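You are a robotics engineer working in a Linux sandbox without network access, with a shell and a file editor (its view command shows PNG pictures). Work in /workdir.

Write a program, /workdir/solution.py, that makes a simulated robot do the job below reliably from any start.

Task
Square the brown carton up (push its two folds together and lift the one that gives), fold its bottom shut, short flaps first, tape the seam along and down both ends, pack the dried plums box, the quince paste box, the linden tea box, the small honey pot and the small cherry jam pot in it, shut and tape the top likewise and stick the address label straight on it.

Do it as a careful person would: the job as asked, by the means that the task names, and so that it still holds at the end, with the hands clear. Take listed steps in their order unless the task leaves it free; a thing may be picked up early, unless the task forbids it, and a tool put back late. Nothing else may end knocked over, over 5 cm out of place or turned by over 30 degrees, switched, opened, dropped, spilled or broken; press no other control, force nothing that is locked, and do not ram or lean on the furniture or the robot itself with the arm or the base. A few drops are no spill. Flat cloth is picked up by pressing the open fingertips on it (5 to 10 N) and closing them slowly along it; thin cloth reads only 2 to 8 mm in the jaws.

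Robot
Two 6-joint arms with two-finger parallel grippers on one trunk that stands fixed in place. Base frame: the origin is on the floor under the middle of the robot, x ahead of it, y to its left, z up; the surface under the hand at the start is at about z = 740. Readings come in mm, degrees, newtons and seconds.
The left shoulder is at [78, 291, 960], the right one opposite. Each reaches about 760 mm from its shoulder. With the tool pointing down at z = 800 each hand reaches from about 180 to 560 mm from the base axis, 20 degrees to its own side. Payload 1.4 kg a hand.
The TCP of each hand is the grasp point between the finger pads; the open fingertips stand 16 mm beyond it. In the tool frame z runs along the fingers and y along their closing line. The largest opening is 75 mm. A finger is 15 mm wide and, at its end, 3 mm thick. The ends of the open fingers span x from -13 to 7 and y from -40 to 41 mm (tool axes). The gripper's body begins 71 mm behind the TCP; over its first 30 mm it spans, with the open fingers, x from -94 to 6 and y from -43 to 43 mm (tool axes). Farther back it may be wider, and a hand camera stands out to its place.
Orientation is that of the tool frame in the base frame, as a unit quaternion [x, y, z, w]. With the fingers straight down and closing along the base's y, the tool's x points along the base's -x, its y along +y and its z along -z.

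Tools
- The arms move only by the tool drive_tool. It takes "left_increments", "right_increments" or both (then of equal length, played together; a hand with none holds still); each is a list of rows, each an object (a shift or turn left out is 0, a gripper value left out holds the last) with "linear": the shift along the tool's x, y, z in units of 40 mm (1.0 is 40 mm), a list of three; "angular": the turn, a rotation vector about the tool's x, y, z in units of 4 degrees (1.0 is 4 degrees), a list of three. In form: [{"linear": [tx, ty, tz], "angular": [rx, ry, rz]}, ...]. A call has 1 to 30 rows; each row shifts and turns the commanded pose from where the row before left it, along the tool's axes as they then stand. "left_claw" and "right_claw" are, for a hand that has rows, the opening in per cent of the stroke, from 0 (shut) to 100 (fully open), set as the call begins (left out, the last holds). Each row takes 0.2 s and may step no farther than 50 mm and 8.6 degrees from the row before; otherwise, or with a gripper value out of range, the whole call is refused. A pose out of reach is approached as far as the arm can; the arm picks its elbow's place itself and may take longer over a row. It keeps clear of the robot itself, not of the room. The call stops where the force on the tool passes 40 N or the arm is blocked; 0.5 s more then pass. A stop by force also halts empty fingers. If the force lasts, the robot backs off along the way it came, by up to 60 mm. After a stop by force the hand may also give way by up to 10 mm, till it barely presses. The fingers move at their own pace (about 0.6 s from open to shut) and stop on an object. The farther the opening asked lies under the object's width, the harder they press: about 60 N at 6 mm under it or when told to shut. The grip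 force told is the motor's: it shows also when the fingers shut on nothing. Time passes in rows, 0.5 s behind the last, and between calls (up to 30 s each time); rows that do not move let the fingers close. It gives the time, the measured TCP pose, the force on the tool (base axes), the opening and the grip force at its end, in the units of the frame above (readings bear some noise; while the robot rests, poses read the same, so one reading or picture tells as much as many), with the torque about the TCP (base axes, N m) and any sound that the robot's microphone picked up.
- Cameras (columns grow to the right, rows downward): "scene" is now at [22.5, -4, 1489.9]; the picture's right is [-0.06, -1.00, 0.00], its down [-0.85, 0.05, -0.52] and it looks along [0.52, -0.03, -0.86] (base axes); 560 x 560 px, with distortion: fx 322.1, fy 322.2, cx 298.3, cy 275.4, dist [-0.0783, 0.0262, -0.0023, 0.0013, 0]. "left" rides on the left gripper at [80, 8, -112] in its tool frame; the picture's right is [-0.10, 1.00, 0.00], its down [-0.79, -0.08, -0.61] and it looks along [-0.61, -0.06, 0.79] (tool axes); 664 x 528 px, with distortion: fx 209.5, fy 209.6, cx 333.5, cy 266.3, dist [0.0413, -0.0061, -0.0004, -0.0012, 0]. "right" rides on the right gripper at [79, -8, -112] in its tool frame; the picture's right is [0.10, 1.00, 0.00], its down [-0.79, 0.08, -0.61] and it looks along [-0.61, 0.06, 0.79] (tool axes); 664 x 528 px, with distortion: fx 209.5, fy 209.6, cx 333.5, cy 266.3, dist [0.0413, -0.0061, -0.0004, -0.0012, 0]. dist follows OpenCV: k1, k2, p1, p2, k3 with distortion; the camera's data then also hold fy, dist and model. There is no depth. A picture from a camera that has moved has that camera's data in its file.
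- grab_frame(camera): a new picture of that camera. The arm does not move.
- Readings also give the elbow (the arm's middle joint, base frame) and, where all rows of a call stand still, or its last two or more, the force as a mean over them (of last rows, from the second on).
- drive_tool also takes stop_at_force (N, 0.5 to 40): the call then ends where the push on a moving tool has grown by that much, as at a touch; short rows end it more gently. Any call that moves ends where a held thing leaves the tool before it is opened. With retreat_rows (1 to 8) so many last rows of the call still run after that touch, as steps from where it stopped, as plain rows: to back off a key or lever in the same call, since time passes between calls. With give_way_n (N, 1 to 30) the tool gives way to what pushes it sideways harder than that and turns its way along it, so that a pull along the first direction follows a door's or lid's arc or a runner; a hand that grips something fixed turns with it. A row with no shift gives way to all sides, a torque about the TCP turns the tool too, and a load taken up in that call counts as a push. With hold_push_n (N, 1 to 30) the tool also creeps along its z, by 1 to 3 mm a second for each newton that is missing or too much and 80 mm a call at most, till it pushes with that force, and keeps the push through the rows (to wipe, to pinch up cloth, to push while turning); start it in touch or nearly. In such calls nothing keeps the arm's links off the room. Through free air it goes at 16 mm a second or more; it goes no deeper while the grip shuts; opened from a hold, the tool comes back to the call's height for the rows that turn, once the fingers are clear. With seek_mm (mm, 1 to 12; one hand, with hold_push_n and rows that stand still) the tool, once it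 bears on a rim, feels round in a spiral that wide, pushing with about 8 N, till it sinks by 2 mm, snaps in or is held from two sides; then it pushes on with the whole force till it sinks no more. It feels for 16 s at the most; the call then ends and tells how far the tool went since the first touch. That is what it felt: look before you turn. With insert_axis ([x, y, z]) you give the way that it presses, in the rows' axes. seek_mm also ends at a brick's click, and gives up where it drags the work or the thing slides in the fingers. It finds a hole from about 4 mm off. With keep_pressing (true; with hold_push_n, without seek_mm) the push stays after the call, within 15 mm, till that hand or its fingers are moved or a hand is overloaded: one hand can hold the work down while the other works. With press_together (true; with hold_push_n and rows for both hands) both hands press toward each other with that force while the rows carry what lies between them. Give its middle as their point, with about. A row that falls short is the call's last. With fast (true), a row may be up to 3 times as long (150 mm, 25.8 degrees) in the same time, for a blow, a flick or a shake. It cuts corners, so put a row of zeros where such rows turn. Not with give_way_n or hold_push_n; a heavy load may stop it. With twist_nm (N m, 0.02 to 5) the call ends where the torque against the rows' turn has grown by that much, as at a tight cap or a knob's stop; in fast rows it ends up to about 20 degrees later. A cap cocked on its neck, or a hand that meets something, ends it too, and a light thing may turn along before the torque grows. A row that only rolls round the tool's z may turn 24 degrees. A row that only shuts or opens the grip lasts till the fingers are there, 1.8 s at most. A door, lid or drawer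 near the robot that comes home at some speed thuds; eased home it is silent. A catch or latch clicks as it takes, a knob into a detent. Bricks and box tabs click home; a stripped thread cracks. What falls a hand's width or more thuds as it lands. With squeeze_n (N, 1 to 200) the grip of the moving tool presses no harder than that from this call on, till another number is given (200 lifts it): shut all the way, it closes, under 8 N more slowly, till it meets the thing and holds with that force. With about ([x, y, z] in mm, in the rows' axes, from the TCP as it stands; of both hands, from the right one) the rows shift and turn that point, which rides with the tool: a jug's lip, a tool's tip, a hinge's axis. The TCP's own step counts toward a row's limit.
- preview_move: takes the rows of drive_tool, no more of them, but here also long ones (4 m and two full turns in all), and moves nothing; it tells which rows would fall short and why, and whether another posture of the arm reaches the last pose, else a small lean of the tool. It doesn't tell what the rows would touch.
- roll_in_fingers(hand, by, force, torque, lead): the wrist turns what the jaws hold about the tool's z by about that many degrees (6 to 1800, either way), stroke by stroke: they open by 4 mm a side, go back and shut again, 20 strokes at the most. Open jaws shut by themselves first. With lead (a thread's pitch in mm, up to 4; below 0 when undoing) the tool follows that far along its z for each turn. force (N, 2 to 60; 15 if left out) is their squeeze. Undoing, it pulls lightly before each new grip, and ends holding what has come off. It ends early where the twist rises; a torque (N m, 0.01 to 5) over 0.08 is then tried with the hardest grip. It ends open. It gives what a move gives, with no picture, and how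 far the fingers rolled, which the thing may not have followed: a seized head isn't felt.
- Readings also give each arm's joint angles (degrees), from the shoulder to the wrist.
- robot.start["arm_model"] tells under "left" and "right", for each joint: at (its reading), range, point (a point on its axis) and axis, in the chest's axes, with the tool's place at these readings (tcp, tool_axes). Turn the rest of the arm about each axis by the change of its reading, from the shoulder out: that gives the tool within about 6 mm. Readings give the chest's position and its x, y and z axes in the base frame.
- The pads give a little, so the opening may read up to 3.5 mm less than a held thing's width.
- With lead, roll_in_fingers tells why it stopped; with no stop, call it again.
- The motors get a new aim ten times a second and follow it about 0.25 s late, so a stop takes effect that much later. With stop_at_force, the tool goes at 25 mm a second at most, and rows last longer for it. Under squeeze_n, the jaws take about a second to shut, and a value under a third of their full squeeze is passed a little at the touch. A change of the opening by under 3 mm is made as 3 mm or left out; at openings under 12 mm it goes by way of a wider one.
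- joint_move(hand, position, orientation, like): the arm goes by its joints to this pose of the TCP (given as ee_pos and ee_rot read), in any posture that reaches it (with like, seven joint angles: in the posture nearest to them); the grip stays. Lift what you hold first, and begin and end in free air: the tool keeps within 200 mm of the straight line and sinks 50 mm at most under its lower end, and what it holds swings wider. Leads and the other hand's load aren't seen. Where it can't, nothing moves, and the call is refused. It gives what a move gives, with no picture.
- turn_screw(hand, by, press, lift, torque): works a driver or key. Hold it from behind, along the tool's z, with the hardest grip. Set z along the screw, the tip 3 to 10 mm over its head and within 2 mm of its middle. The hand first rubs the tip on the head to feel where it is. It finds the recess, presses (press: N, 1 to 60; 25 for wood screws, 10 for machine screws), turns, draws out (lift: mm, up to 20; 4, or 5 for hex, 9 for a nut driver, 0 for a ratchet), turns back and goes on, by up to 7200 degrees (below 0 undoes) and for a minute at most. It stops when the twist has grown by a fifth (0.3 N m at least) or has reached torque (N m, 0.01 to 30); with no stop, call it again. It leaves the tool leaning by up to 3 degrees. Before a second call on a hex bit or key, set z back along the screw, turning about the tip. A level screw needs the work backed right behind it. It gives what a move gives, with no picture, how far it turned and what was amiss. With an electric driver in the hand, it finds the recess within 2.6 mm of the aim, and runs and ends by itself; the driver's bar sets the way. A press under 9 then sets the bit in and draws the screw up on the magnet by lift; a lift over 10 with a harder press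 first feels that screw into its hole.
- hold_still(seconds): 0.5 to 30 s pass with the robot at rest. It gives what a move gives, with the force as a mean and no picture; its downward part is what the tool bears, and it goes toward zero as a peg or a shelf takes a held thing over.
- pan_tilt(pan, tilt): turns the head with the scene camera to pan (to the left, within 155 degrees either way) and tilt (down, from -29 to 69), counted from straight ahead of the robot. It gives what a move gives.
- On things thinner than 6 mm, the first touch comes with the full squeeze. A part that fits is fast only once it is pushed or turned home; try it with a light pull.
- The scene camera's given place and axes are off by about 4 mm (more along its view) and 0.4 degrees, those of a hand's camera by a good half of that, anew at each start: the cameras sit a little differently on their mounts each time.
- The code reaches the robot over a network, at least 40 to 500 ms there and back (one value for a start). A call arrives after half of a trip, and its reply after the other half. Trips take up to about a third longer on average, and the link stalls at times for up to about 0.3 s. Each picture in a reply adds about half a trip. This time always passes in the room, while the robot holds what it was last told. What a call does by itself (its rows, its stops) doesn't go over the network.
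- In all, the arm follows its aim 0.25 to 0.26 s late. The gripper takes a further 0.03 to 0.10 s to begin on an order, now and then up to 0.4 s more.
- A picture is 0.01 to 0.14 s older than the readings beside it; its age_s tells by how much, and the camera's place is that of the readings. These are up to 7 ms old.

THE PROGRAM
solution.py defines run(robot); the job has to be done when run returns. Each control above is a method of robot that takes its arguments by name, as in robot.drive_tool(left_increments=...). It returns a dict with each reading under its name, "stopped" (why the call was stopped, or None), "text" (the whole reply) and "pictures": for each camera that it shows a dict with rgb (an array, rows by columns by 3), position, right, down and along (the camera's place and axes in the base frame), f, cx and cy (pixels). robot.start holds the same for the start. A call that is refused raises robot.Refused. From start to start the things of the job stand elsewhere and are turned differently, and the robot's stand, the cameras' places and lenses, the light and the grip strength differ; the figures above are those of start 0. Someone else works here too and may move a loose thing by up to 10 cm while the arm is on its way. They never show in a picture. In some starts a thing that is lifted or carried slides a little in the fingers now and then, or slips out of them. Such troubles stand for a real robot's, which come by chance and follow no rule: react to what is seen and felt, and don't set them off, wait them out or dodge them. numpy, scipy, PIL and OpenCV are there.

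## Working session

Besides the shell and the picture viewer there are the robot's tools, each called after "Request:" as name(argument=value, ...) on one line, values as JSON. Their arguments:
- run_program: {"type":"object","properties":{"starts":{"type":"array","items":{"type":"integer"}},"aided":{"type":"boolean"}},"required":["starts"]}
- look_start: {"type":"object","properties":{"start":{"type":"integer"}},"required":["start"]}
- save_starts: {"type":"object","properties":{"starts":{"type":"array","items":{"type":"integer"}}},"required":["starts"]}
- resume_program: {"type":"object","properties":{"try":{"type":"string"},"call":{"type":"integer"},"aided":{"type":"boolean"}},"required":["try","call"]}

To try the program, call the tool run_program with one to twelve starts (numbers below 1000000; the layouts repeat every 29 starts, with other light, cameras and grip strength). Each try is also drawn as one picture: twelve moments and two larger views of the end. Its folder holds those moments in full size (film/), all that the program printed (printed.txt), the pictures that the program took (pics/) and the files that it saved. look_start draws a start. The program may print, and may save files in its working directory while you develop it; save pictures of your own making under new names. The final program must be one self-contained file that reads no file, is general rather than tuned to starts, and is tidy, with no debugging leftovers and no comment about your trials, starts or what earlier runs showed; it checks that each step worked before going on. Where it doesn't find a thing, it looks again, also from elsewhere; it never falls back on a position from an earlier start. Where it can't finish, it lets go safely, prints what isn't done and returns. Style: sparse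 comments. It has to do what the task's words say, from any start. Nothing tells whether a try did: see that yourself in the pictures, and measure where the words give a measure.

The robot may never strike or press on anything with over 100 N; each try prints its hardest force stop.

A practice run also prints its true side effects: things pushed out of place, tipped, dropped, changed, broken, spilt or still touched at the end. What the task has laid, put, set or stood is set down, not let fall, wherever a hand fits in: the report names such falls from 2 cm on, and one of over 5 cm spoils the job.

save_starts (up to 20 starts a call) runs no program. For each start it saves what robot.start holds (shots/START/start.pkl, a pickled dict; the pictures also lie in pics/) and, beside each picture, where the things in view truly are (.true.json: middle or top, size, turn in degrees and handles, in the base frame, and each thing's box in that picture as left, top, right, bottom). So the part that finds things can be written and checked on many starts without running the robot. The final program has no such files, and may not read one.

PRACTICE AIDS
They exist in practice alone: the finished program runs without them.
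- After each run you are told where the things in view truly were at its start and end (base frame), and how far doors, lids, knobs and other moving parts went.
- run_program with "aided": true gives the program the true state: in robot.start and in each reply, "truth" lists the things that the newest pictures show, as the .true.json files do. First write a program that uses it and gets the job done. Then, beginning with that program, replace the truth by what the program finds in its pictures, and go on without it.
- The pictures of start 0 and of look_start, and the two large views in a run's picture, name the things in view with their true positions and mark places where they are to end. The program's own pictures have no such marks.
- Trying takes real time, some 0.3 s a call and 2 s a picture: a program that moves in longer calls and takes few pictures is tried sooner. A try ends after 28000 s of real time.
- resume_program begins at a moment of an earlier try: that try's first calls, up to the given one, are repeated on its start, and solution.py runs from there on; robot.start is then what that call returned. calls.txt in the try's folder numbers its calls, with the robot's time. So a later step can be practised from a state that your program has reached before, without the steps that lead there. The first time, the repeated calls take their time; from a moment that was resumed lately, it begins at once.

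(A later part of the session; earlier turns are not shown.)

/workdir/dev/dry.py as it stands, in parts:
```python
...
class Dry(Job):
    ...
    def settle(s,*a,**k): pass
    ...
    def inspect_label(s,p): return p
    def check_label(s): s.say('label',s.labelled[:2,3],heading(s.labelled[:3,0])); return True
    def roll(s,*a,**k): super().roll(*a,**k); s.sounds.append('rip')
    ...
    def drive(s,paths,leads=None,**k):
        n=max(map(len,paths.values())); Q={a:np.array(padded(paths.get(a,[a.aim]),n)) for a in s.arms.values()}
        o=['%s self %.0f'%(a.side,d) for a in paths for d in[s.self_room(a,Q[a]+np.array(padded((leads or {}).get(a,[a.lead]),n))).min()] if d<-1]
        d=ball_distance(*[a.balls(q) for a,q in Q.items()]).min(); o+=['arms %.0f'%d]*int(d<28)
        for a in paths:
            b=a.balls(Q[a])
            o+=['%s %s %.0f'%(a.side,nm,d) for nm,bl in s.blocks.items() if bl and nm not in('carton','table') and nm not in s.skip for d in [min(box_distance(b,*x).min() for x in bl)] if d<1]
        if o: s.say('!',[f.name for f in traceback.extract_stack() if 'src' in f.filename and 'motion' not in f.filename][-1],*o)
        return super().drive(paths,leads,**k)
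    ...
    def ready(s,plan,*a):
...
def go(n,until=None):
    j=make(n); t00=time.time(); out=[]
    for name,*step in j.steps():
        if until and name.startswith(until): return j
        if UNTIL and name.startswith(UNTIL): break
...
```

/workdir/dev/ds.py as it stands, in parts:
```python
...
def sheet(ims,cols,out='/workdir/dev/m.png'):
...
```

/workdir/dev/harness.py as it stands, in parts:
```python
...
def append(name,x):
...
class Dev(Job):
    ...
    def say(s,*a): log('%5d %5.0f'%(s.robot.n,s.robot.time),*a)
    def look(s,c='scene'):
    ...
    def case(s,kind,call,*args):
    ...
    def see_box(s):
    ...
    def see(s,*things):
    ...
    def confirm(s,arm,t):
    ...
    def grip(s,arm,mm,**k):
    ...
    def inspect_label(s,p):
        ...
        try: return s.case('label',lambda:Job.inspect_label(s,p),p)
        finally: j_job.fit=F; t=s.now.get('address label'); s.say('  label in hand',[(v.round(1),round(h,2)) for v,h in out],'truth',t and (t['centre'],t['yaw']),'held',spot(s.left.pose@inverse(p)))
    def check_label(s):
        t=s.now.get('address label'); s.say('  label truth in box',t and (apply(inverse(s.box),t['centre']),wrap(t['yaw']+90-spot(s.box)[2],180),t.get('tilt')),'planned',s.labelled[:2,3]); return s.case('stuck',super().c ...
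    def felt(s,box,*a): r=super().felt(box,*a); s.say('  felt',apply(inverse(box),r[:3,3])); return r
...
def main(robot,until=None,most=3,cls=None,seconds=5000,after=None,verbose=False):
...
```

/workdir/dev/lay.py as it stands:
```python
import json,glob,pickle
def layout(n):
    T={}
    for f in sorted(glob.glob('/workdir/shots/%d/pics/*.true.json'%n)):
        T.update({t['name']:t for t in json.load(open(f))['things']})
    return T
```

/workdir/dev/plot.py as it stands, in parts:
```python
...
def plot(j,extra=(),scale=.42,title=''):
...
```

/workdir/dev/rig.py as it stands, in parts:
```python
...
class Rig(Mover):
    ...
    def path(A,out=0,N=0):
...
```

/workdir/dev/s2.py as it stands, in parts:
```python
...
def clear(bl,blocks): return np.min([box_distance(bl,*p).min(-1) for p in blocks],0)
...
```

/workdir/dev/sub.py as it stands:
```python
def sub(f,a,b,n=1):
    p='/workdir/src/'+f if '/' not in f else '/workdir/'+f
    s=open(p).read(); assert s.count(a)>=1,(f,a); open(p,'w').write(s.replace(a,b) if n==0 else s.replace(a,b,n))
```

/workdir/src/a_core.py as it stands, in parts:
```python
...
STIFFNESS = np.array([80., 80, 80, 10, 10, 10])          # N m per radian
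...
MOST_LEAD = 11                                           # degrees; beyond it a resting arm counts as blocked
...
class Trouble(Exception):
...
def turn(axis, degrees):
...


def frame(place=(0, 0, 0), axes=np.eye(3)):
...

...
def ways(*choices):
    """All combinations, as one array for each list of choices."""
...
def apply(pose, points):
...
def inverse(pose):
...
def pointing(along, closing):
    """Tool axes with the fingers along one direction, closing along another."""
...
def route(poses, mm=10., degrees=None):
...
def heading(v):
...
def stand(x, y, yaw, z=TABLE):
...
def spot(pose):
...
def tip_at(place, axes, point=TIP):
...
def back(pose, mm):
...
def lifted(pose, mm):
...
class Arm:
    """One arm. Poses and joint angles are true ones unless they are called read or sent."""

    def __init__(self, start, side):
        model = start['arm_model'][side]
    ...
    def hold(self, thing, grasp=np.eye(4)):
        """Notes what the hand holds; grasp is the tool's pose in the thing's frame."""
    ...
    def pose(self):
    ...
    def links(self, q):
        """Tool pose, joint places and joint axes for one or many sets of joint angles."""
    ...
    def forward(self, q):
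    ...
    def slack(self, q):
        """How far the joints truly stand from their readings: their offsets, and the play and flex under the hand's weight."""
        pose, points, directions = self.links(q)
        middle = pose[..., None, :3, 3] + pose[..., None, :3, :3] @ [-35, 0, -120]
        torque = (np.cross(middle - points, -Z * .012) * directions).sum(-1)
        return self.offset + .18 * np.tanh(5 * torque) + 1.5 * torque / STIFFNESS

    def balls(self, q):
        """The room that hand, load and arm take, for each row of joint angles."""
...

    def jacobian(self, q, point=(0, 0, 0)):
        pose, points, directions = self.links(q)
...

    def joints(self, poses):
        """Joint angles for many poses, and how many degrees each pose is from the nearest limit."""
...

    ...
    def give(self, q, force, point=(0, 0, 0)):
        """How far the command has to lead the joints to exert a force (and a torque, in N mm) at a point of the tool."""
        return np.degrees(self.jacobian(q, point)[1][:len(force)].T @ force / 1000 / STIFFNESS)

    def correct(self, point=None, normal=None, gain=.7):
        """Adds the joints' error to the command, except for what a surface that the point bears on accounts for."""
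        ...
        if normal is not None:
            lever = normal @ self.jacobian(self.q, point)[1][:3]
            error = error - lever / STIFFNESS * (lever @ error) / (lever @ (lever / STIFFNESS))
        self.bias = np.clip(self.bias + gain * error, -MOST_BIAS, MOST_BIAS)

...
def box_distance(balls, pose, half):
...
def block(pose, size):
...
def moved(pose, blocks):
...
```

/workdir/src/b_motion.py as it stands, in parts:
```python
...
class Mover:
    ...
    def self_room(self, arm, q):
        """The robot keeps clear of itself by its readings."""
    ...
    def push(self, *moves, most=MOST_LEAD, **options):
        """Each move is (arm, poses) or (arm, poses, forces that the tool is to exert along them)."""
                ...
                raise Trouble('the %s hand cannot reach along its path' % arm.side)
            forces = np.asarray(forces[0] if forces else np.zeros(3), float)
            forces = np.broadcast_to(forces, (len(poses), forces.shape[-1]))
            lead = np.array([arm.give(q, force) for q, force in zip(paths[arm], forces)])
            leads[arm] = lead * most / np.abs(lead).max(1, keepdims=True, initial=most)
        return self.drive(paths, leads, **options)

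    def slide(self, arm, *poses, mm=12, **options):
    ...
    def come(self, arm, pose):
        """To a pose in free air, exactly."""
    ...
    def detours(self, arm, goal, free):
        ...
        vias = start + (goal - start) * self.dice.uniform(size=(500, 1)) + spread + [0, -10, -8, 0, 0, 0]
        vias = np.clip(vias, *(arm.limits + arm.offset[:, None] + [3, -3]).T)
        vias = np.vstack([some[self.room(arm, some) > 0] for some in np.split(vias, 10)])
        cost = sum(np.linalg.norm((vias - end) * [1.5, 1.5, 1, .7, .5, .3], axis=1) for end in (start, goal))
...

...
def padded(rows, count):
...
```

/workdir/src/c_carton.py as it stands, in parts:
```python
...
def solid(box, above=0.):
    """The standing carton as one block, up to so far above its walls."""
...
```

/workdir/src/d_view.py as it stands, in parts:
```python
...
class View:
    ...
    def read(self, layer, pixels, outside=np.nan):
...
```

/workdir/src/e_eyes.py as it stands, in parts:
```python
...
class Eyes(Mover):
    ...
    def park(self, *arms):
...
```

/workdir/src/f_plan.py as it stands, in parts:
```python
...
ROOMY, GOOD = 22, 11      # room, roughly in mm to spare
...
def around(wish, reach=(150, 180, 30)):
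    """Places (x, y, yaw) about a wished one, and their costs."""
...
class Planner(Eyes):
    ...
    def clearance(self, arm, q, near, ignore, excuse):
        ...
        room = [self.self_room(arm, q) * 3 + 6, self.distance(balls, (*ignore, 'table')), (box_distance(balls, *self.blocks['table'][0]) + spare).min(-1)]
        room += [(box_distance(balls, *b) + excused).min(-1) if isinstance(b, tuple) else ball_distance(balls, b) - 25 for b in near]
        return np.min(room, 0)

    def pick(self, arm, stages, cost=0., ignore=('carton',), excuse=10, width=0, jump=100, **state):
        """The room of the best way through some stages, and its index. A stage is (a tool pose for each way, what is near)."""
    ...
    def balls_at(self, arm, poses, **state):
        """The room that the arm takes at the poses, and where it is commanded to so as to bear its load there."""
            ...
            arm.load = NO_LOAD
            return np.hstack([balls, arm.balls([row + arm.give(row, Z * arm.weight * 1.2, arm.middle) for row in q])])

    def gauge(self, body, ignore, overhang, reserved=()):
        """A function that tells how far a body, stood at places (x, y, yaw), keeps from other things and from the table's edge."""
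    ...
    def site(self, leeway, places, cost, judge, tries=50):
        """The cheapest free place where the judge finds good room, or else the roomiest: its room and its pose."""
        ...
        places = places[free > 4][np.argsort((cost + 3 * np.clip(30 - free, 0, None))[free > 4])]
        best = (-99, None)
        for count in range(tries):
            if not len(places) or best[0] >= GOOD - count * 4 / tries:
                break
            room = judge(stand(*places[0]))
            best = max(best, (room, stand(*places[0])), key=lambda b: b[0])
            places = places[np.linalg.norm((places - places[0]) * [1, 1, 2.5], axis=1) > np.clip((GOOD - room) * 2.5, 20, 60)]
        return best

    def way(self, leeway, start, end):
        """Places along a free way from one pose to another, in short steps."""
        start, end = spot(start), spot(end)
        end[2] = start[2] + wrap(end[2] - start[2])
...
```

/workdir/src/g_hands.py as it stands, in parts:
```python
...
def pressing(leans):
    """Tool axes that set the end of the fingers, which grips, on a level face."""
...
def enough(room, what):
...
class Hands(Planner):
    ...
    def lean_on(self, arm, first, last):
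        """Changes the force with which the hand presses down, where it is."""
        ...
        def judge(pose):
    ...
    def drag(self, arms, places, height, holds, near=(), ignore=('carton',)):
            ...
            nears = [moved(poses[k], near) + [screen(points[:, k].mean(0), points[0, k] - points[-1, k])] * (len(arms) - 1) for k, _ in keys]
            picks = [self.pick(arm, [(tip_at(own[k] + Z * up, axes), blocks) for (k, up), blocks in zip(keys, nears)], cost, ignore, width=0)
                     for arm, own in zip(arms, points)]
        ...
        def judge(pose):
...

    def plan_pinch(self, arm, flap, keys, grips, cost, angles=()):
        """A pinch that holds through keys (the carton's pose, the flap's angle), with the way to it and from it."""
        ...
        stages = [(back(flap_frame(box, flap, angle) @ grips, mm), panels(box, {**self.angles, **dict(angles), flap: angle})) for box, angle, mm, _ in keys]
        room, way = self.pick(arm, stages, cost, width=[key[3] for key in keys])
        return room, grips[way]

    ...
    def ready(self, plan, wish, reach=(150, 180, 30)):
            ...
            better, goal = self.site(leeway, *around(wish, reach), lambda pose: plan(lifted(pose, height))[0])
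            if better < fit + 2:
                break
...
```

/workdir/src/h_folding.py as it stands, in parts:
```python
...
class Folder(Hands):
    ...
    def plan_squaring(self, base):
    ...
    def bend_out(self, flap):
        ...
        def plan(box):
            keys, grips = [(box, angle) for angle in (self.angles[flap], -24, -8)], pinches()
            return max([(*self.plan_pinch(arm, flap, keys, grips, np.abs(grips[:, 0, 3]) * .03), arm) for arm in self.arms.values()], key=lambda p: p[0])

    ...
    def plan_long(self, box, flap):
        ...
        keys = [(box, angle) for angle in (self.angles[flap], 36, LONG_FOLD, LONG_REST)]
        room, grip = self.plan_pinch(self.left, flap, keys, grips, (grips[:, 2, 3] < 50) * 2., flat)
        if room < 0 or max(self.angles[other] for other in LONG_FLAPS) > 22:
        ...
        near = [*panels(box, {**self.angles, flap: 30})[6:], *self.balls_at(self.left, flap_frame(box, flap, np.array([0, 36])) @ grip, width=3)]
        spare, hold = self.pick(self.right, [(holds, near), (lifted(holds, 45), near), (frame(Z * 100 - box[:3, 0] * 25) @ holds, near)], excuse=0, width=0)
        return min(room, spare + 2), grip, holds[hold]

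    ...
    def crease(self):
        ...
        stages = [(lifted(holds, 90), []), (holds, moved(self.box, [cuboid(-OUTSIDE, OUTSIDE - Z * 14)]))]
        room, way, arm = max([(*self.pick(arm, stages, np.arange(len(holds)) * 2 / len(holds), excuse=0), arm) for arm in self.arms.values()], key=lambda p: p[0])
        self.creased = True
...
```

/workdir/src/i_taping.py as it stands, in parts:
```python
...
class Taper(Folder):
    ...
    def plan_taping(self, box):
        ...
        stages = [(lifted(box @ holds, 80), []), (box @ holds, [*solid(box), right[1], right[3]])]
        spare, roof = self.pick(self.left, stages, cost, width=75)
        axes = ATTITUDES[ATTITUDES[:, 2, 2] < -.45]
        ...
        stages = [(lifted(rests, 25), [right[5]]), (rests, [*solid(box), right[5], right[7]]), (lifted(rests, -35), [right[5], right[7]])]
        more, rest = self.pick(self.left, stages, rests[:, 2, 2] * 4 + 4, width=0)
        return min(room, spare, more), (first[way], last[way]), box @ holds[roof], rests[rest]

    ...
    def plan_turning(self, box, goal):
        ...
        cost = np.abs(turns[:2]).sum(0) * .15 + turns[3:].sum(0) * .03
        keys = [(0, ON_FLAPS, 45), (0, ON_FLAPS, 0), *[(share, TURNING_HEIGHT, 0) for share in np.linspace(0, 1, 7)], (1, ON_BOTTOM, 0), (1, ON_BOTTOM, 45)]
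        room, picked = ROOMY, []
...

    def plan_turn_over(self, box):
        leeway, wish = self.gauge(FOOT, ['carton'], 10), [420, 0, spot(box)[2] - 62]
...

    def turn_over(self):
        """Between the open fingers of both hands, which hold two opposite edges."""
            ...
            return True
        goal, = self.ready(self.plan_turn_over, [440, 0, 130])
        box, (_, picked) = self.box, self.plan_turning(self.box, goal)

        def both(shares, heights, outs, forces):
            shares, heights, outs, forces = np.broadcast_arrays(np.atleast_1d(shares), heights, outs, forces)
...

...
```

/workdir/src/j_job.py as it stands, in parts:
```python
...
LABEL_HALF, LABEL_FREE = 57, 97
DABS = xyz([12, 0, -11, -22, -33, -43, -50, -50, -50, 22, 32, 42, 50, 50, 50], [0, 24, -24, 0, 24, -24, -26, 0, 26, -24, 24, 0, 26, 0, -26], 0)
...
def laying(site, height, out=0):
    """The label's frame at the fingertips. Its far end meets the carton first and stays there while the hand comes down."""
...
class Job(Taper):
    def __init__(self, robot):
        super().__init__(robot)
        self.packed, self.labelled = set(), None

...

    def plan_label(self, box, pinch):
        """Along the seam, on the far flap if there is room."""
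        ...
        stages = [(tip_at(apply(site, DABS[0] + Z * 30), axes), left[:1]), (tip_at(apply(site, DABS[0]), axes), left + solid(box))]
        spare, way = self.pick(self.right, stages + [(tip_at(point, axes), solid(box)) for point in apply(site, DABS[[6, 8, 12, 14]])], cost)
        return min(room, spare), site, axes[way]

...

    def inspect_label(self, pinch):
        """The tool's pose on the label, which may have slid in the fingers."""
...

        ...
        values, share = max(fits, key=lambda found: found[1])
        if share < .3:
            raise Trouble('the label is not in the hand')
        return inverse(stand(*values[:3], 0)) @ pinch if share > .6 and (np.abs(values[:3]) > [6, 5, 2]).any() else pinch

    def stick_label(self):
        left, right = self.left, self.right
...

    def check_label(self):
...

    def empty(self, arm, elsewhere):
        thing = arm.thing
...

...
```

View /workdir/dev/m.png

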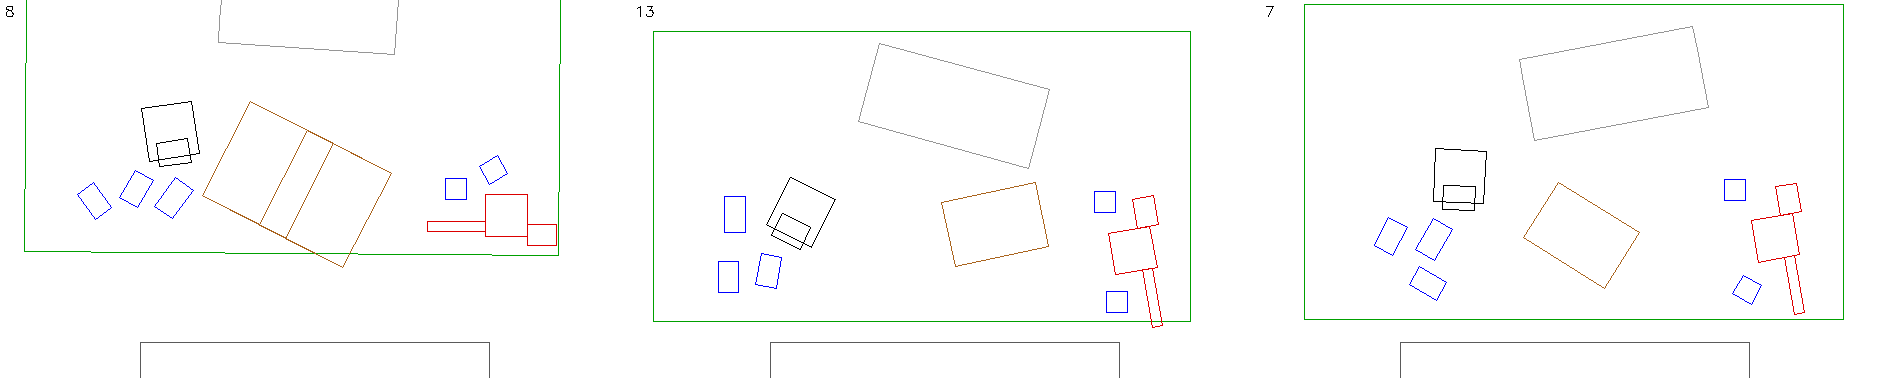

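```bash
cd /workdir; export OMP_NUM_THREADS=1 OPENBLAS_NUM_THREADS=1; cat > /tmp/b.py <<'EOF'
import sys; sys.path[:0]=['/workdir/src','/workdir/dev']
from dry import *
j=go(13,'tape the bottom'); print(spot(j.box))
P=j.pick; R=[]
def spy(*a,**k): r=P(*a,**k); R.append(round(r[0])); return r
j.pick=spy; lee=j.gauge(FOOT,['carton'],15,j.reserved)
for yaw in 102,114,126,138,150:
    for x in 385,415,445,475:
        o=[]
        for y in 0,-45,-90,-135,-180,-225:
            R.clear(); f=lee([x,y,yaw])[0]
            if f>4: j.plan_taping(stand(x,y,yaw,ON_FLAPS))
            o.append('%-14s'%(','.join(map(str,R)) if f>4 else '-'))
        print(yaw,x,*o)
j=go(8,'square'); print({t.name:spot(t.pose) for t in j.goods},j.table[0][:3,3],j.table[1])
P=j.pick; j.pick=spy; lee=j.gauge(FLAT_FOOT,['carton'],70)
for yaw in -12,0,12:
    for x in 420,450,480:
        o=[]
        for y in 0,-45,-90,-135,-180,-225:
            R.clear(); f=lee([x,y,yaw])[0]
            if f>4: j.plan_squaring(stand(x,y,yaw)@LOWER_WALL)
            o.append('%-14s'%(','.join(map(str,R)) if f>4 else '-'))
        print(yaw,x,*o)
EOF
python3 /tmp/b.py
```

```text
[ 370. -100.   92.]
102 385 -13            -11            -8             -6             13,15,-61      13,3,-57      
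102 415 -6             -6             -6             -6             13,11,-54      13,-6,-59     
102 445 -6             -6             -6             1,13,-66       13,-6,-66      13,-6,-69     
102 475 -              -              -              -              -              -             
114 385 -6             -6             11,16,-56      13,16,-35      13,18,-14      13,11,0       
114 415 -6             -6             13,16,-61      13,18,-44      13,17,-16      13,-6,-11     
114 445 -6             -6             -              -              13,9,-23       13,-6,-20     
114 475 -              -              -              -              -              -             
126 385 -34            -46            -46            -46            -79            -81           
126 415 13,16,-55      12,16,-24      12,16,-2       11,16,9        11,18,10       10,1,10       
126 445 13,16,-54      -              -              -              -              -             
126 475 -              -              -              -              -              -             
138 385 -136           -144           -153           -203           -203           -186          
138 415 -71            -73            -88            -112           -              -             
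138 445 -10            -12            -              -              -              -             
138 475 -              -              -              -              -              -             
150 385 -215           -234           -267           -268           -146           -17           
150 415 -139           -183           -183           -162           -6             -11           
150 445 -6             -6             -              -              -              -             
150 475 -              -              -              -              -              -             
{'dried plums box': array([478., 336., 144.]), 'linden tea box': array([500., 425., -30.]), 'honey pot': array([ 545., -425.,   30.]), 'cherry jam pot': array([ 500., -335.,  -90.]), 'quince paste box': array([472., 525.,  36.])} [709.  53. 740.] [363. 636.   0.]
-12 420 -              -              -              -              -              -             
-12 450 -11,-3         -29,12         -              -              -              -             
-12 480 -18,-17        -10,7          -              -              -              -             
0 420 -13,14         9,11,11,11     -              -              -              -             
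0 450 -23,14         -11,14         -              -              -              -             
0 480 -23,-3         -13,14         -              -              -              -             
12 420 -              -              -              -              -              -             
12 450 -8,14          13,14,11,11    -              -              -              -             
12 480 -16,9          13,13,11,11    -              -              -              -             
```

```bash
cd /workdir; export OMP_NUM_THREADS=1 OPENBLAS_NUM_THREADS=1; cat > /tmp/e.py <<'EOF'
import sys; sys.path[:0]=['/workdir/dev']
from sub import sub
def cut(f,a,b,new):
    p='/workdir/src/'+f; s=open(p).read(); i=s.index(a); k=s.index(b,i) if b else len(s); open(p,'w').write(s[:i]+new+s[k:])
cut('f_plan.py',"        best = (-99, None)\n        for count","    def way",'''        best = (-99, None)
        for mesh, most in (60, tries), (22, tries * 4):
            untried = places
            for count in range(most):
                if not len(untried) or best[0] >= (GOOD - count * 4 / most if mesh == 60 else 6):
                    break
                room = judge(stand(*untried[0]))
                best = max(best, (room, stand(*untried[0])), key=lambda b: b[0])
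                untried = untried[np.linalg.norm((untried - untried[0]) * [1, 1, 2.5], axis=1) > np.clip((GOOD - room) * 2.5, 20, mesh)]
        return best

''')
sub('g_hands.py',"if better < fit + 2:","if better < max(fit + 2, 0):")
sub('b_motion.py',"""        vias = np.clip(vias, *""","""        behind, above = ways((0, 50), (40, 80, 130))
        vias = np.vstack([vias, *[arm.joints(lifted(back(arm.forward(end), behind), above))[0] for end in (start, goal)]])
        vias = np.clip(vias, *""")
sub('b_motion.py',"np.split(vias, 10)","np.array_split(vias, 10)")
EOF
python3 /tmp/e.py; cat > /tmp/b.py <<'EOF'
import sys; sys.path[:0]=['/workdir/src','/workdir/dev']
from dry import *
D=Dry.drive
def spy(s,paths,leads=None,**k):
    for a in paths:
        q=np.array(paths[a]); l=np.array(padded((leads or {}).get(a,[a.lead]),len(q)))[:len(q)]
        if s.self_room(a,q+l).min()<-1: print(a.side,s.self_room(a,q)[::2],s.self_room(a,q+l)[::2],q[[0,-1]],l[len(l)//2],a.forward(q[[0,-1]])[:,:3,3])
    return D(s,paths,leads,**k)
Dry.drive=spy
go(11,'stand'); go(13,'stand')
EOF
python3 /tmp/b.py; python3 dev/dry.py 7 8 13
```

```text
right [232. 231. 224. 211. 198. 184. 170. 156. 142. 128. 114. 100.  86.  72.  59.  46.  33.  21.   9.] [207. 206. 192. 178. 164. 150. 135. 121. 106.  92.  77.  63.  49.  36.  23.  10.  -2. -13. -24.] [[ 24.  59.  67.  30.  94.   8.]
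 [ 24.  14. 148.  -6.  94.   8.]] [-0.  2.  2.  7.  0. -0.] [[ 553.  -85.  762.]
 [ 310. -192.  762.]]
right [207. 197. 187. 177. 166. 154. 142. 130. 118. 105.  92.  79.  66.  53.  40.  27.  25.  24.  23.  22.  21.  20.  19.  19.  19.  19.  19.] [182. 172. 161. 149. 137. 124. 112.  99.  85.  72.  59.  45.  32.  19.   5.  -5.   2.   0.  -0.  -1.  -2.  -2.  -2.  -1.  -0.   1.   3.] [[ 36.  59.  68.  30.  92.   5.]
 [ 12.  11. 153.  -7.  83. -16.]] [-0.  2.  2.  7.  0.  0.] [[ 496.   11.  762.]
 [ 305. -238.  762.]]
8: ok sim 1532s cpu 61s calls 459
  tape the bottom                           213s cpu   14s  carry [ 490. -135.  132.]; r=10; ! roll arms 27; ! roll arms 26; put [ 350. -370.  -80.]
7: ok sim 1569s cpu 84s calls 475
  tape the bottom                           186s cpu    8s  r=10; ! roll arms 27; ! roll arms 26; put [ 290. -445.   20.]
  stick the label on                        192s cpu   22s  drag [461. -85. 155.]; drag [456. -65. 161.]; r=6; ! take_label left address label 0; label [  0. -33.] 180.0
13: ok sim 1527s cpu 72s calls 463
  square the carton up                      103s cpu    2s  ! drag right self -5; drag [ 420. -130.  -12.]
  tape the bottom                           221s cpu   17s  carry [ 415. -195.  120.]; r=7; ! roll arms 24; ! roll arms 22; put [ 260. -355.  -70.]
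  tape the top                              196s cpu   14s  r=7; ! roll arms 26; put [ 260. -355.  -70.]
```

```bash
cd /workdir; export OMP_NUM_THREADS=1 OPENBLAS_NUM_THREADS=1; cat > /tmp/e.py <<'EOF'
import sys; sys.path[:0]=['/workdir/dev']
from sub import sub
def cut(f,a,b,new):
    p='/workdir/src/'+f; s=open(p).read(); i=s.index(a); k=s.index(b,i) if b else len(s); open(p,'w').write(s[:i]+new+s[k:])
cut('a_core.py',"    def jacobian","    def joints","")
cut('a_core.py',"        return np.degrees(self.jacobian","    def correct",'''        pose, points, directions = self.links(q)
        force, torque = force[..., None, :3], force[..., None, 3:] if force.shape[-1] == 6 else 0
        levers = pose[..., None, :3, 3] + pose[..., None, :3, :3] @ point - points
        return np.degrees(((np.cross(levers, force) + torque) * directions).sum(-1) / 1000 / STIFFNESS)

''')
sub('a_core.py',"""            lever = normal @ self.jacobian(self.q, point)[1][:3]
            error = error - lever / STIFFNESS * (lever @ error) / (lever @ (lever / STIFFNESS))""","""            give = self.give(self.q, normal, point)
            error = error - give * (give * STIFFNESS @ error) / (give * STIFFNESS @ give)""")
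sub('a_core.py','''    """One arm. Poses and joint angles are true ones unless they are called read or sent."""
''','''    """One arm. Poses and joint angles are true ones unless they are called read or sent."""
    press = 0      # while planning: how hard it is going to press down
''')
cut('b_motion.py',"            forces = np.asarray(forces[0]","            leads[arm] =","""            lead = arm.give(paths[arm], np.asarray(forces[0] if forces else np.zeros(3), float))
""")
sub('f_plan.py',"arm.balls([row + arm.give(row, Z * arm.weight * 1.2, arm.middle) for row in q])","arm.balls(q + arm.give(q, Z * arm.weight * 1.2, arm.middle))")
sub('f_plan.py',"""        room += [(box_distance(balls, *b) + excused)""","""        if arm.press or arm.weight > 2:
            room.append(self.self_room(arm, q + np.clip(arm.give(q, Z * (arm.weight - arm.press), arm.middle), -MOST_LEAD, MOST_LEAD)) * 3 + 12)
        room += [(box_distance(balls, *b) + excused)""")
sub('g_hands.py',"cost, ignore, width=0)","cost, ignore, press=7)")
sub('g_hands.py',"def plan_pinch(self, arm, flap, keys, grips, cost, angles=()):","def plan_pinch(self, arm, flap, keys, grips, cost, press=0, angles=()):")
sub('g_hands.py',"width=[key[3] for key in keys])","width=[key[3] for key in keys], press=press)")
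sub('h_folding.py',"np.abs(grips[:, 0, 3]) * .03), arm)","np.abs(grips[:, 0, 3]) * .03, 8), arm)")
sub('h_folding.py',"* 2., flat)","* 2., 8, flat)")
sub('h_folding.py',"excuse=0, width=0)","excuse=0, press=5)")
sub('h_folding.py',"/ len(holds), excuse=0)","/ len(holds), excuse=0, press=12)")
sub('i_taping.py',"stages, cost, width=75)","stages, cost, width=75, press=20)")
sub('i_taping.py',"* 4 + 4, width=0)","* 4 + 4, press=12)")
sub('j_job.py',"DABS[[6, 8, 12, 14]])], cost)","DABS[[6, 8, 12, 14]])], cost, press=7)")
sub('dev/dry.py',"int(d<28)","int(d<22)")
EOF
python3 /tmp/e.py; grep -n jacobian src/*.py; time python3 dev/dry.py 11 13 12 10 | cut -c1-220; grep -n -i "gun\|TROUB" runs/093_start5/log.txt | cut -c1-160 | tail -22
```

```text
Still running in the background as job /tmp/bash_jobs.1000/9dbb29fca6ef (pid 3284).
```

```bash
cat /tmp/bash_jobs.1000/9dbb29fca6ef/stdout /tmp/bash_jobs.1000/9dbb29fca6ef/stderr; top -bn1 | head -12
```

```text
top - 04:54:52 up  2:16,  0 users,  load average: 1.07, 1.08, 0.79
Tasks: 85 total, 2 running, 83 sleep, 0 d-sleep, 0 stopped, 0 zombie
%Cpu(s): 53.7 us,  0.0 sy,  0.0 ni, 46.3 id,  0.0 wa,  0.0 hi,  0.0 si,  0.0 st 
MiB Mem :   3984.7 total,   3565.8 free,    424.1 used,    217.2 buff/cache     
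MiB Swap:      0.0 total,      0.0 free,      0.0 used.   3560.6 avail Mem 

  PID USER      PR  NI    VIRT    RES    SHR S  %CPU  %MEM     TIME+ COMMAND
 3292 agent     20   0  395184  94728  18508 R  98.6   2.3   9:44.64 python3.13
    1 root      10 -10   66032  13396   9976 S   4.9   0.3   0:26.97 process_a+
    2 root      20   0       0      0      0 S   0.0   0.0   0:00.00 kthreadd
    3 root      20   0       0      0      0 S   0.0   0.0   0:00.00 pool_work+
    4 root       0 -20       0      0      0 I   0.0   0.0   0:00.00 kworker/R+
```

```bash
kill -- -3284; cd /workdir; export OMP_NUM_THREADS=1 OPENBLAS_NUM_THREADS=1; sed -i 's/^    j=make(n); t00=time.time(); out=\[\]/    import faulthandler; faulthandler.dump_traceback_later(150); j=make(n); t00=time.time(); out=[]/' dev/dry.py; (for n in 11 12; do timeout 160 python3 dev/dry.py $n -v > /tmp/d$n.txt 2>&1; done &  for n in 13 10; do timeout 160 python3 dev/dry.py $n -v > /tmp/d$n.txt 2>&1; done; wait); for n in 10 11 12 13; do grep -E "^[0-9]|!|File|Err" /tmp/d$n.txt | cut -c1-180; done
```

```text
Timeout (0:02:30)!
  File "/workdir/src/a_core.py", line 340 in ball_distance
  File "/workdir/src/b_motion.py", line 34 in self_room
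  File "/workdir/src/f_plan.py", line 38 in clearance
  File "/workdir/src/f_plan.py", line 58 in pick
  File "/workdir/src/i_taping.py", line 209 in plan_turning
  File "/workdir/src/i_taping.py", line 218 in <lambda>
  File "/workdir/src/f_plan.py", line 124 in site
  File "/workdir/src/i_taping.py", line 218 in plan_turn_over
  File "/workdir/src/g_hands.py", line 213 in <lambda>
  File "/workdir/src/f_plan.py", line 124 in site
  File "/workdir/src/g_hands.py", line 213 in ready
  File "/workdir/dev/dry.py", line 56 in ready
  File "/workdir/src/i_taping.py", line 225 in turn_over
  File "/workdir/src/j_job.py", line 228 in attempt
  File "/workdir/dev/dry.py", line 76 in go
  File "/workdir/dev/dry.py", line 85 in <module>
11: ok sim 1552s cpu 65s calls 468
  square the carton up                      140s cpu    4s  ! drag right self -9; drag [ 405. -100.   12.]; drag [ 435. -190.   12.]
12: ok sim 1539s cpu 55s calls 471
13: ok sim 1556s cpu 116s calls 472
  square the carton up                      103s cpu    3s  ! drag right self -5; drag [ 420. -130.  -12.]
  tape the bottom                           221s cpu   22s  carry [ 415. -195.  120.]; r=7; ! roll arms 22; put [ 260. -355.  -70.]
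```

```bash
cd /workdir; export OMP_NUM_THREADS=1 OPENBLAS_NUM_THREADS=1; cat > /tmp/b.py <<'EOF'
import sys; sys.path[:0]=['/workdir/src','/workdir/dev']
from dry import *
from plot import plot
from ds import sheet
j=go(10,'turn the carton'); print(spot(j.box)); sheet([plot(j,scale=.6)],1)
P=j.pick; R=[]
def spy(*a,**k): r=P(*a,**k); R.append(round(r[0])); return r
j.pick=spy; lee=j.gauge(FOOT,['carton'],10); t=time.time()
for yaw in 106,118,130,142:
    for x in 410,440,470:
        o=[]
        for y in 45,0,-45,-90:
            f=lee([x,y,yaw])[0]; s=[]
            for g in (420,0),(420,-45),(450,-45):
                R.clear()
                if f>4: j.plan_turning(stand(x,y,yaw,ON_FLAPS),stand(*g,yaw-62)); s.append(','.join(map(str,R)))
            o.append('%-22s'%' '.join(s))
        print(yaw,x,*o)
print(time.time()-t)
EOF
python3 /tmp/b.py
```

```text
[ 475. -150.  132.]
106 410 -55 -48 -53            -39 -27 -32            -11 -13 -6             -34 -13 -3            
106 440 -68 -61 -68            -46 -38 -44            -15 -3 -10             -34 -13 -3            
106 470 -77 -72 -72            -62 -54 -57            -20 -16 -16            -34 -13 -3            
118 410 -40 -16 -17            -40 -16 -17            -40 -16 -17            -38 -14 -16           
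118 440 -40 -16 -17            -40 -16 -17            -40 -16 -17            -38 -14 -16           
118 470 -40 -16 -24            -40 -16 -17            -40 -16 -17            -36 -14 -16           
130 410 -33 -20 -15            -28 -20 -15            -28 -20 -15            -28 -20 -15           
130 440                        -28 -20 -15            -28 -20 -15            -28 -20 -15           
130 470 -33 -20 -15            -28 -20 -15            -28 -20 -15            -28 -20 -15           
142 410 -12 -9 -7              -12 -9 -7              -12 -9 -7              -12 -9 -7             
142 440 -12 -9 -7              -12 -9 -7              -12 -9 -7              -12 -9 -7             
142 470 -12 -9 -7              -12 -9 -7              -12 -9 -7              -12 -9 -7             
16.741507530212402
```

View /workdir/dev/m.png

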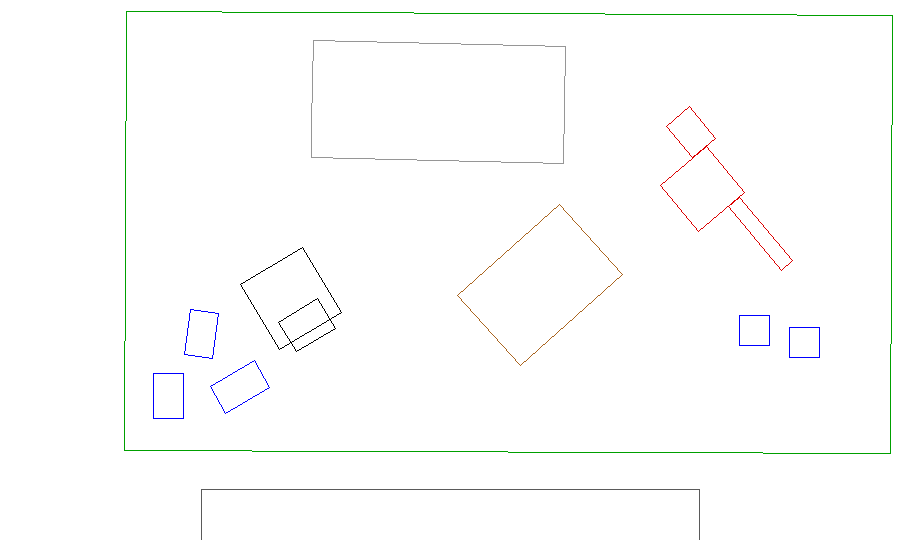

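```bash
cd /workdir; export OMP_NUM_THREADS=1 OPENBLAS_NUM_THREADS=1; cat > /tmp/e.py <<'EOF'
import sys; sys.path[:0]=['/workdir/dev']
from sub import sub
def cut(f,a,b,new):
    p='/workdir/src/'+f; s=open(p).read(); i=s.index(a); k=s.index(b,i) if b else len(s); open(p,'w').write(s[:i]+new+s[k:])
cut('i_taping.py',"    def plan_turn_over","    def turn_over","")
cut('i_taping.py',"        goal, = self.ready(self.plan_turn_over","        def both(shares","""        ahead = [15, 0, 62]
        room, goal = self.site(self.gauge(FOOT, ['carton'], 10), *around([420, -15, 68], (90, 120, 30)),
                               lambda pose: self.plan_turning(stand(*spot(pose) + ahead, ON_FLAPS), pose)[0])
        enough(room, 'turn the carton over')
        picked, = self.ready(lambda box: self.plan_turning(box, goal), spot(goal) + ahead, (90, 90, 24))
        box = self.box

""")
sub('i_taping.py',"(1, ON_BOTTOM, 0), (1, ON_BOTTOM, 45)]","(1, ON_FLAPS, 0), (1, ON_BOTTOM, 0), (1, ON_BOTTOM, 45)]")
EOF
python3 /tmp/e.py; cat > /tmp/b.py <<'EOF'
import sys; sys.path[:0]=['/workdir/src','/workdir/dev']
from dry import *
j=go(10,'turn the carton')
P=j.pick; R=[]
def spy(*a,**k): r=P(*a,**k); R.append(round(r[0])); return r
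j.pick=spy; lee=j.gauge(FOOT,['carton'],10); t=time.time()
for yaw in 44,56,68,80,92,104:
    for x in 390,420,450,480:
        o=[]
        for y in 0,-30,-60,-90,-120:
            R.clear()
            if lee([x,y,yaw])[0]>4: j.plan_turning(stand(x+15,y,yaw+62,ON_FLAPS),stand(x,y,yaw))
            o.append('%-10s'%','.join(map(str,R)))
        print(yaw,x,*o)
print(time.time()-t)
EOF
python3 /tmp/b.py
```

```text
44 390 -33        -4         -15        7,13       11,10     
44 420 -44        -20        -5         8,15       11,13     
44 450 -67        -34        -1         6,16       8,15      
44 480 -66        -48        -9         3,18       7,10      
56 390 -36        -28        -14        1,14       16,10     
56 420 -40        -26        -10        -1         16,5      
56 450 -39        -24        -14        6,8        16,-2     
56 480 -34        -24        -2         14,6       16,0      
68 390 -13        -8         -7         2,-9       -5        
68 420 -28        -16        -10        -2         -2        
68 450 -34        -26        -14        -6         1,-53     
68 480 -39        -23        -13        1,-47      3,-51     
80 390 -2         -7         -16        -22        -28       
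80 420 -12        -5         -13        -19        -25       
80 450 -32        -3         -10        -16        -22       
80 480 -36        -27        -8         -14        -19       
92 390 -26        -34        -40        -45        -49       
92 420 -23        -30        -36        -42        -45       
92 450 -20        -27        -33        -38        -43       
92 480 -18        -25        -30        -35        -40       
104 390 -64        -59        -62        -61        -63       
104 420 -49        -52        -57        -58        -60       
104 450 -44        -49        -52        -55        -57       
104 480 -41        -46        -50        -53        -55       
12.640887260437012
```

```bash
cd /workdir; export OMP_NUM_THREADS=1 OPENBLAS_NUM_THREADS=1; cat > /tmp/e.py <<'EOF'
import sys; sys.path[:0]=['/workdir/dev']
from sub import sub
def cut(f,a,b,new):
    p='/workdir/src/'+f; s=open(p).read(); i=s.index(a); k=s.index(b,i) if b else len(s); open(p,'w').write(s[:i]+new+s[k:])
sub('i_taping.py',"(90, 120, 30)","(90, 150, 30)")
sub('j_job.py',"self.packed, self.labelled = set(), None","self.packed, self.label_pinch, self.label_site, self.dabbed = set(), None, None, False")
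cut('j_job.py',"    def plan_label","    def inspect_label",'''    def plan_dabs(self, box, site, poses=()):
        """The right hand presses the label's middle while the left is at these poses, then the rest."""
        (axes, cost), left = pressing((0, 12, 24, 36)), [self.balls_at(self.left, pose, width=10)[0] for pose in poses]
        stages = [(tip_at(apply(site, DABS[0] + Z * 30), axes), left[:1]), (tip_at(apply(site, DABS[0]), axes), left + solid(box))]
        room, way = self.pick(self.right, stages + [(tip_at(point, axes), solid(box)) for point in apply(site, DABS[[6, 8, 12, 14]])], cost, press=7)
        return room, tip_at(apply(site, DABS), axes[way])

    def plan_label(self, box, pinch):
        """Along the seam, on the far flap if there is room."""
        sites = box @ frame(xyz(0, [-33, 33], OUTSIDE[2]), turn(Z, 180))
        poses = np.array([laying(sites, height, out) @ pinch for height, out in ((100, 0), (66, 0), (6, 0), (10, 30), (46, 60))])
        room, side = self.pick(self.left, [(pose, solid(box)) for pose in poses], np.array([0, 14]), excuse=20, width=10)
        spare, dabs = self.plan_dabs(box, sites[side], poses[2:, side]) if room >= 0 else (room, None)
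        return min(room, spare, (ROOMY, 5)[side]), sites[side], dabs

    def take_label(self):
        """By the edge that overhangs the feeder, once the carton stands ready for it."""
        label, left = self.label, self.left
        self.see(label)
        dip, slant, flip = ways((25, 33, 41), (0, -15, 15, -30, 30), (0, 180))
        pinches = tip_at(np.zeros(3), turn(Z, slant) @ pointing(X, Z) @ turn(Z, flip))
        grips = frame(xyz(13 - LABEL_HALF - 7 * np.abs(np.sin(np.radians(slant))), 0, 75), turn(Y, dip)) @ pinches
        lifting = frame([[-5, 0, 20], [-10, 0, 50], [-20, 0, 110]])
        stages = [(label.pose @ shift @ grips, moved(label.pose, label.body[:1])) for shift in (frame(-X * 35), np.eye(4), *lifting[1:])]
        room, way = self.pick(left, stages, (dip - 25) * .3 + np.abs(slant) * .15, [label.name], excuse=20, width=24)
        enough(room, 'take the label')
        self.reserved = moved(self.gun.origins[0], [(pose, half + 25) for pose, half in self.gun.body])
        self.ready(lambda box: self.plan_label(box, pinches[way]), [450, -60, 120], (150, 180, 48))
        self.see(label)
        pose = label.pose
        self.grip(left, 24)
        self.come(left, pose @ frame(-X * 35) @ grips[way])
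        self.confirm(left, label)
        self.slide(left, pose @ frame(-X * 20) @ grips[way], pose @ grips[way], mm=5)
        self.settle(left)
        self.grip(left, 0)
        self.label_pinch = pinches[way]
        self.slide(left, *pose @ lifting @ grips[way], mm=4)

''')
sub('j_job.py',"""        if share < .3:
            raise""","""        if share < .3:
            self.label_pinch = None
            raise""")
cut('j_job.py',"    def stick_label","    def empty",'''    def lay_label(self):
        """Leaves the right hand on the label's middle, and gives its poses for the rest."""
        left, right = self.left, self.right
        if self.label_pinch is None:
            self.take_label()
        room, site, dabs = self.plan_label(self.box, self.label_pinch)
        enough(room, 'lay the label')
        left.load = np.array([[x, 0, 70, 32.] for x in (-16, 14)])
        self.come(left, laying(site, 100) @ self.label_pinch)
        pinch = self.inspect_label(self.label_pinch)
        left.hold(None)
        self.slide(left, *laying(site, np.arange(100, 65, -6)) @ pinch)
        self.settle(left)
        self.label_site, left.asked = inverse(self.box) @ site, 10
        self.push((left, laying(site, np.arange(62, 5, -4)) @ pinch))
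        self.touch_label(dabs[0])
        self.lean_on(right, 0, 8)
        self.grip(left, 10)
        self.slide(left, laying(site, 10, 30) @ pinch, mm=3)
        self.slide(left, laying(site, 46, 60) @ pinch)
        self.park(left)
        self.lean_on(right, 8, 0)
        return dabs[1:]

    def touch_label(self, pose):
        self.grip(self.right, 0)
        self.come(self.right, lifted(pose, 30))
        self.slide(self.right, pose, mm=4)

    def find_label(self):
        site = self.box @ self.label_site
        values, share = fit([self.look()], lambda v: [block(site @ stand(*v, 0), [114, 76, .4])], np.zeros(3), [12, 12, 8], 'white', (10, 6, 4, 3, 2), step=4)
        if share < .5 or abs(values[2]) > 5:
            raise Trouble('the label does not lie straight on the carton')
        return site @ stand(*values, 0)

    def stick_label(self):
        self.see_box()
        if self.label_site is None:
            dabs = self.lay_label()
        else:
            site = self.find_label()
            if self.dabbed:
                return True
            _, dabs = self.plan_dabs(self.box, site)
            self.touch_label(dabs[0])
        for dab in dabs:
            way = route([self.right.goal, lifted(self.right.goal, 16), lifted(dab, 16)], 8) + list(lifted(dab, [12, 8, 4, 0, 0, 0, 0, 0, 0]))
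            self.push((self.right, way, np.outer(np.r_[np.zeros(len(way) - 5), 4, 7, 7, 3, 0], -Z)), rest=0)
        self.dabbed = True
        self.slide(self.right, lifted(dabs[-1], 35))

''')
sub('dev/dry.py',"def check_label(s): s.say('label',s.labelled[:2,3],heading(s.labelled[:3,0])); return True","def find_label(s): s.say('label',s.label_site[:2,3]); return s.box@s.label_site")
sub('dev/dry.py',"dump_traceback_later(150)","dump_traceback_later(900,exit=True)")
sub('dev/harness.py',"def check_label(s):","def find_label(s):")
sub('dev/harness.py',"s.labelled[:2,3]); return s.case('stuck',super().check_label)","s.label_site[:2,3]); r=s.case('stuck',super().find_label); s.say('  label seen',spot(inverse(s.box)@r)); return r")
sub('dev/harness.py',"[(v.round(1),round(h,2)) for v,h in out]","*max(out,key=lambda f:f[1],default=())")
EOF
python3 /tmp/e.py; timeout 400 python3 dev/dry.py 10 12 | cut -c1-200; cat > solution.py <<'EOF'
import sys; sys.path[:0]=['/workdir/src','/workdir/dev']
from harness import *
def run(robot): main(robot,most=5,seconds=2700)
EOF
```

```text
(no output)
```

```bash
cd /workdir; cat solution.py; ls runs | tail -5; wc -l src/*.py
```

```text
import sys; sys.path[:0]=['/workdir/src','/workdir/dev']
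from harness import *
def run(robot): main(robot,most=5,seconds=2700)
093_start3
093_start5
094_start28
095_start28
096_start28
   366 src/a_core.py
   185 src/b_motion.py
    58 src/c_carton.py
   223 src/d_view.py
   326 src/e_eyes.py
   146 src/f_plan.py
   225 src/g_hands.py
   269 src/h_folding.py
   245 src/i_taping.py
   287 src/j_job.py
  2330 total
```

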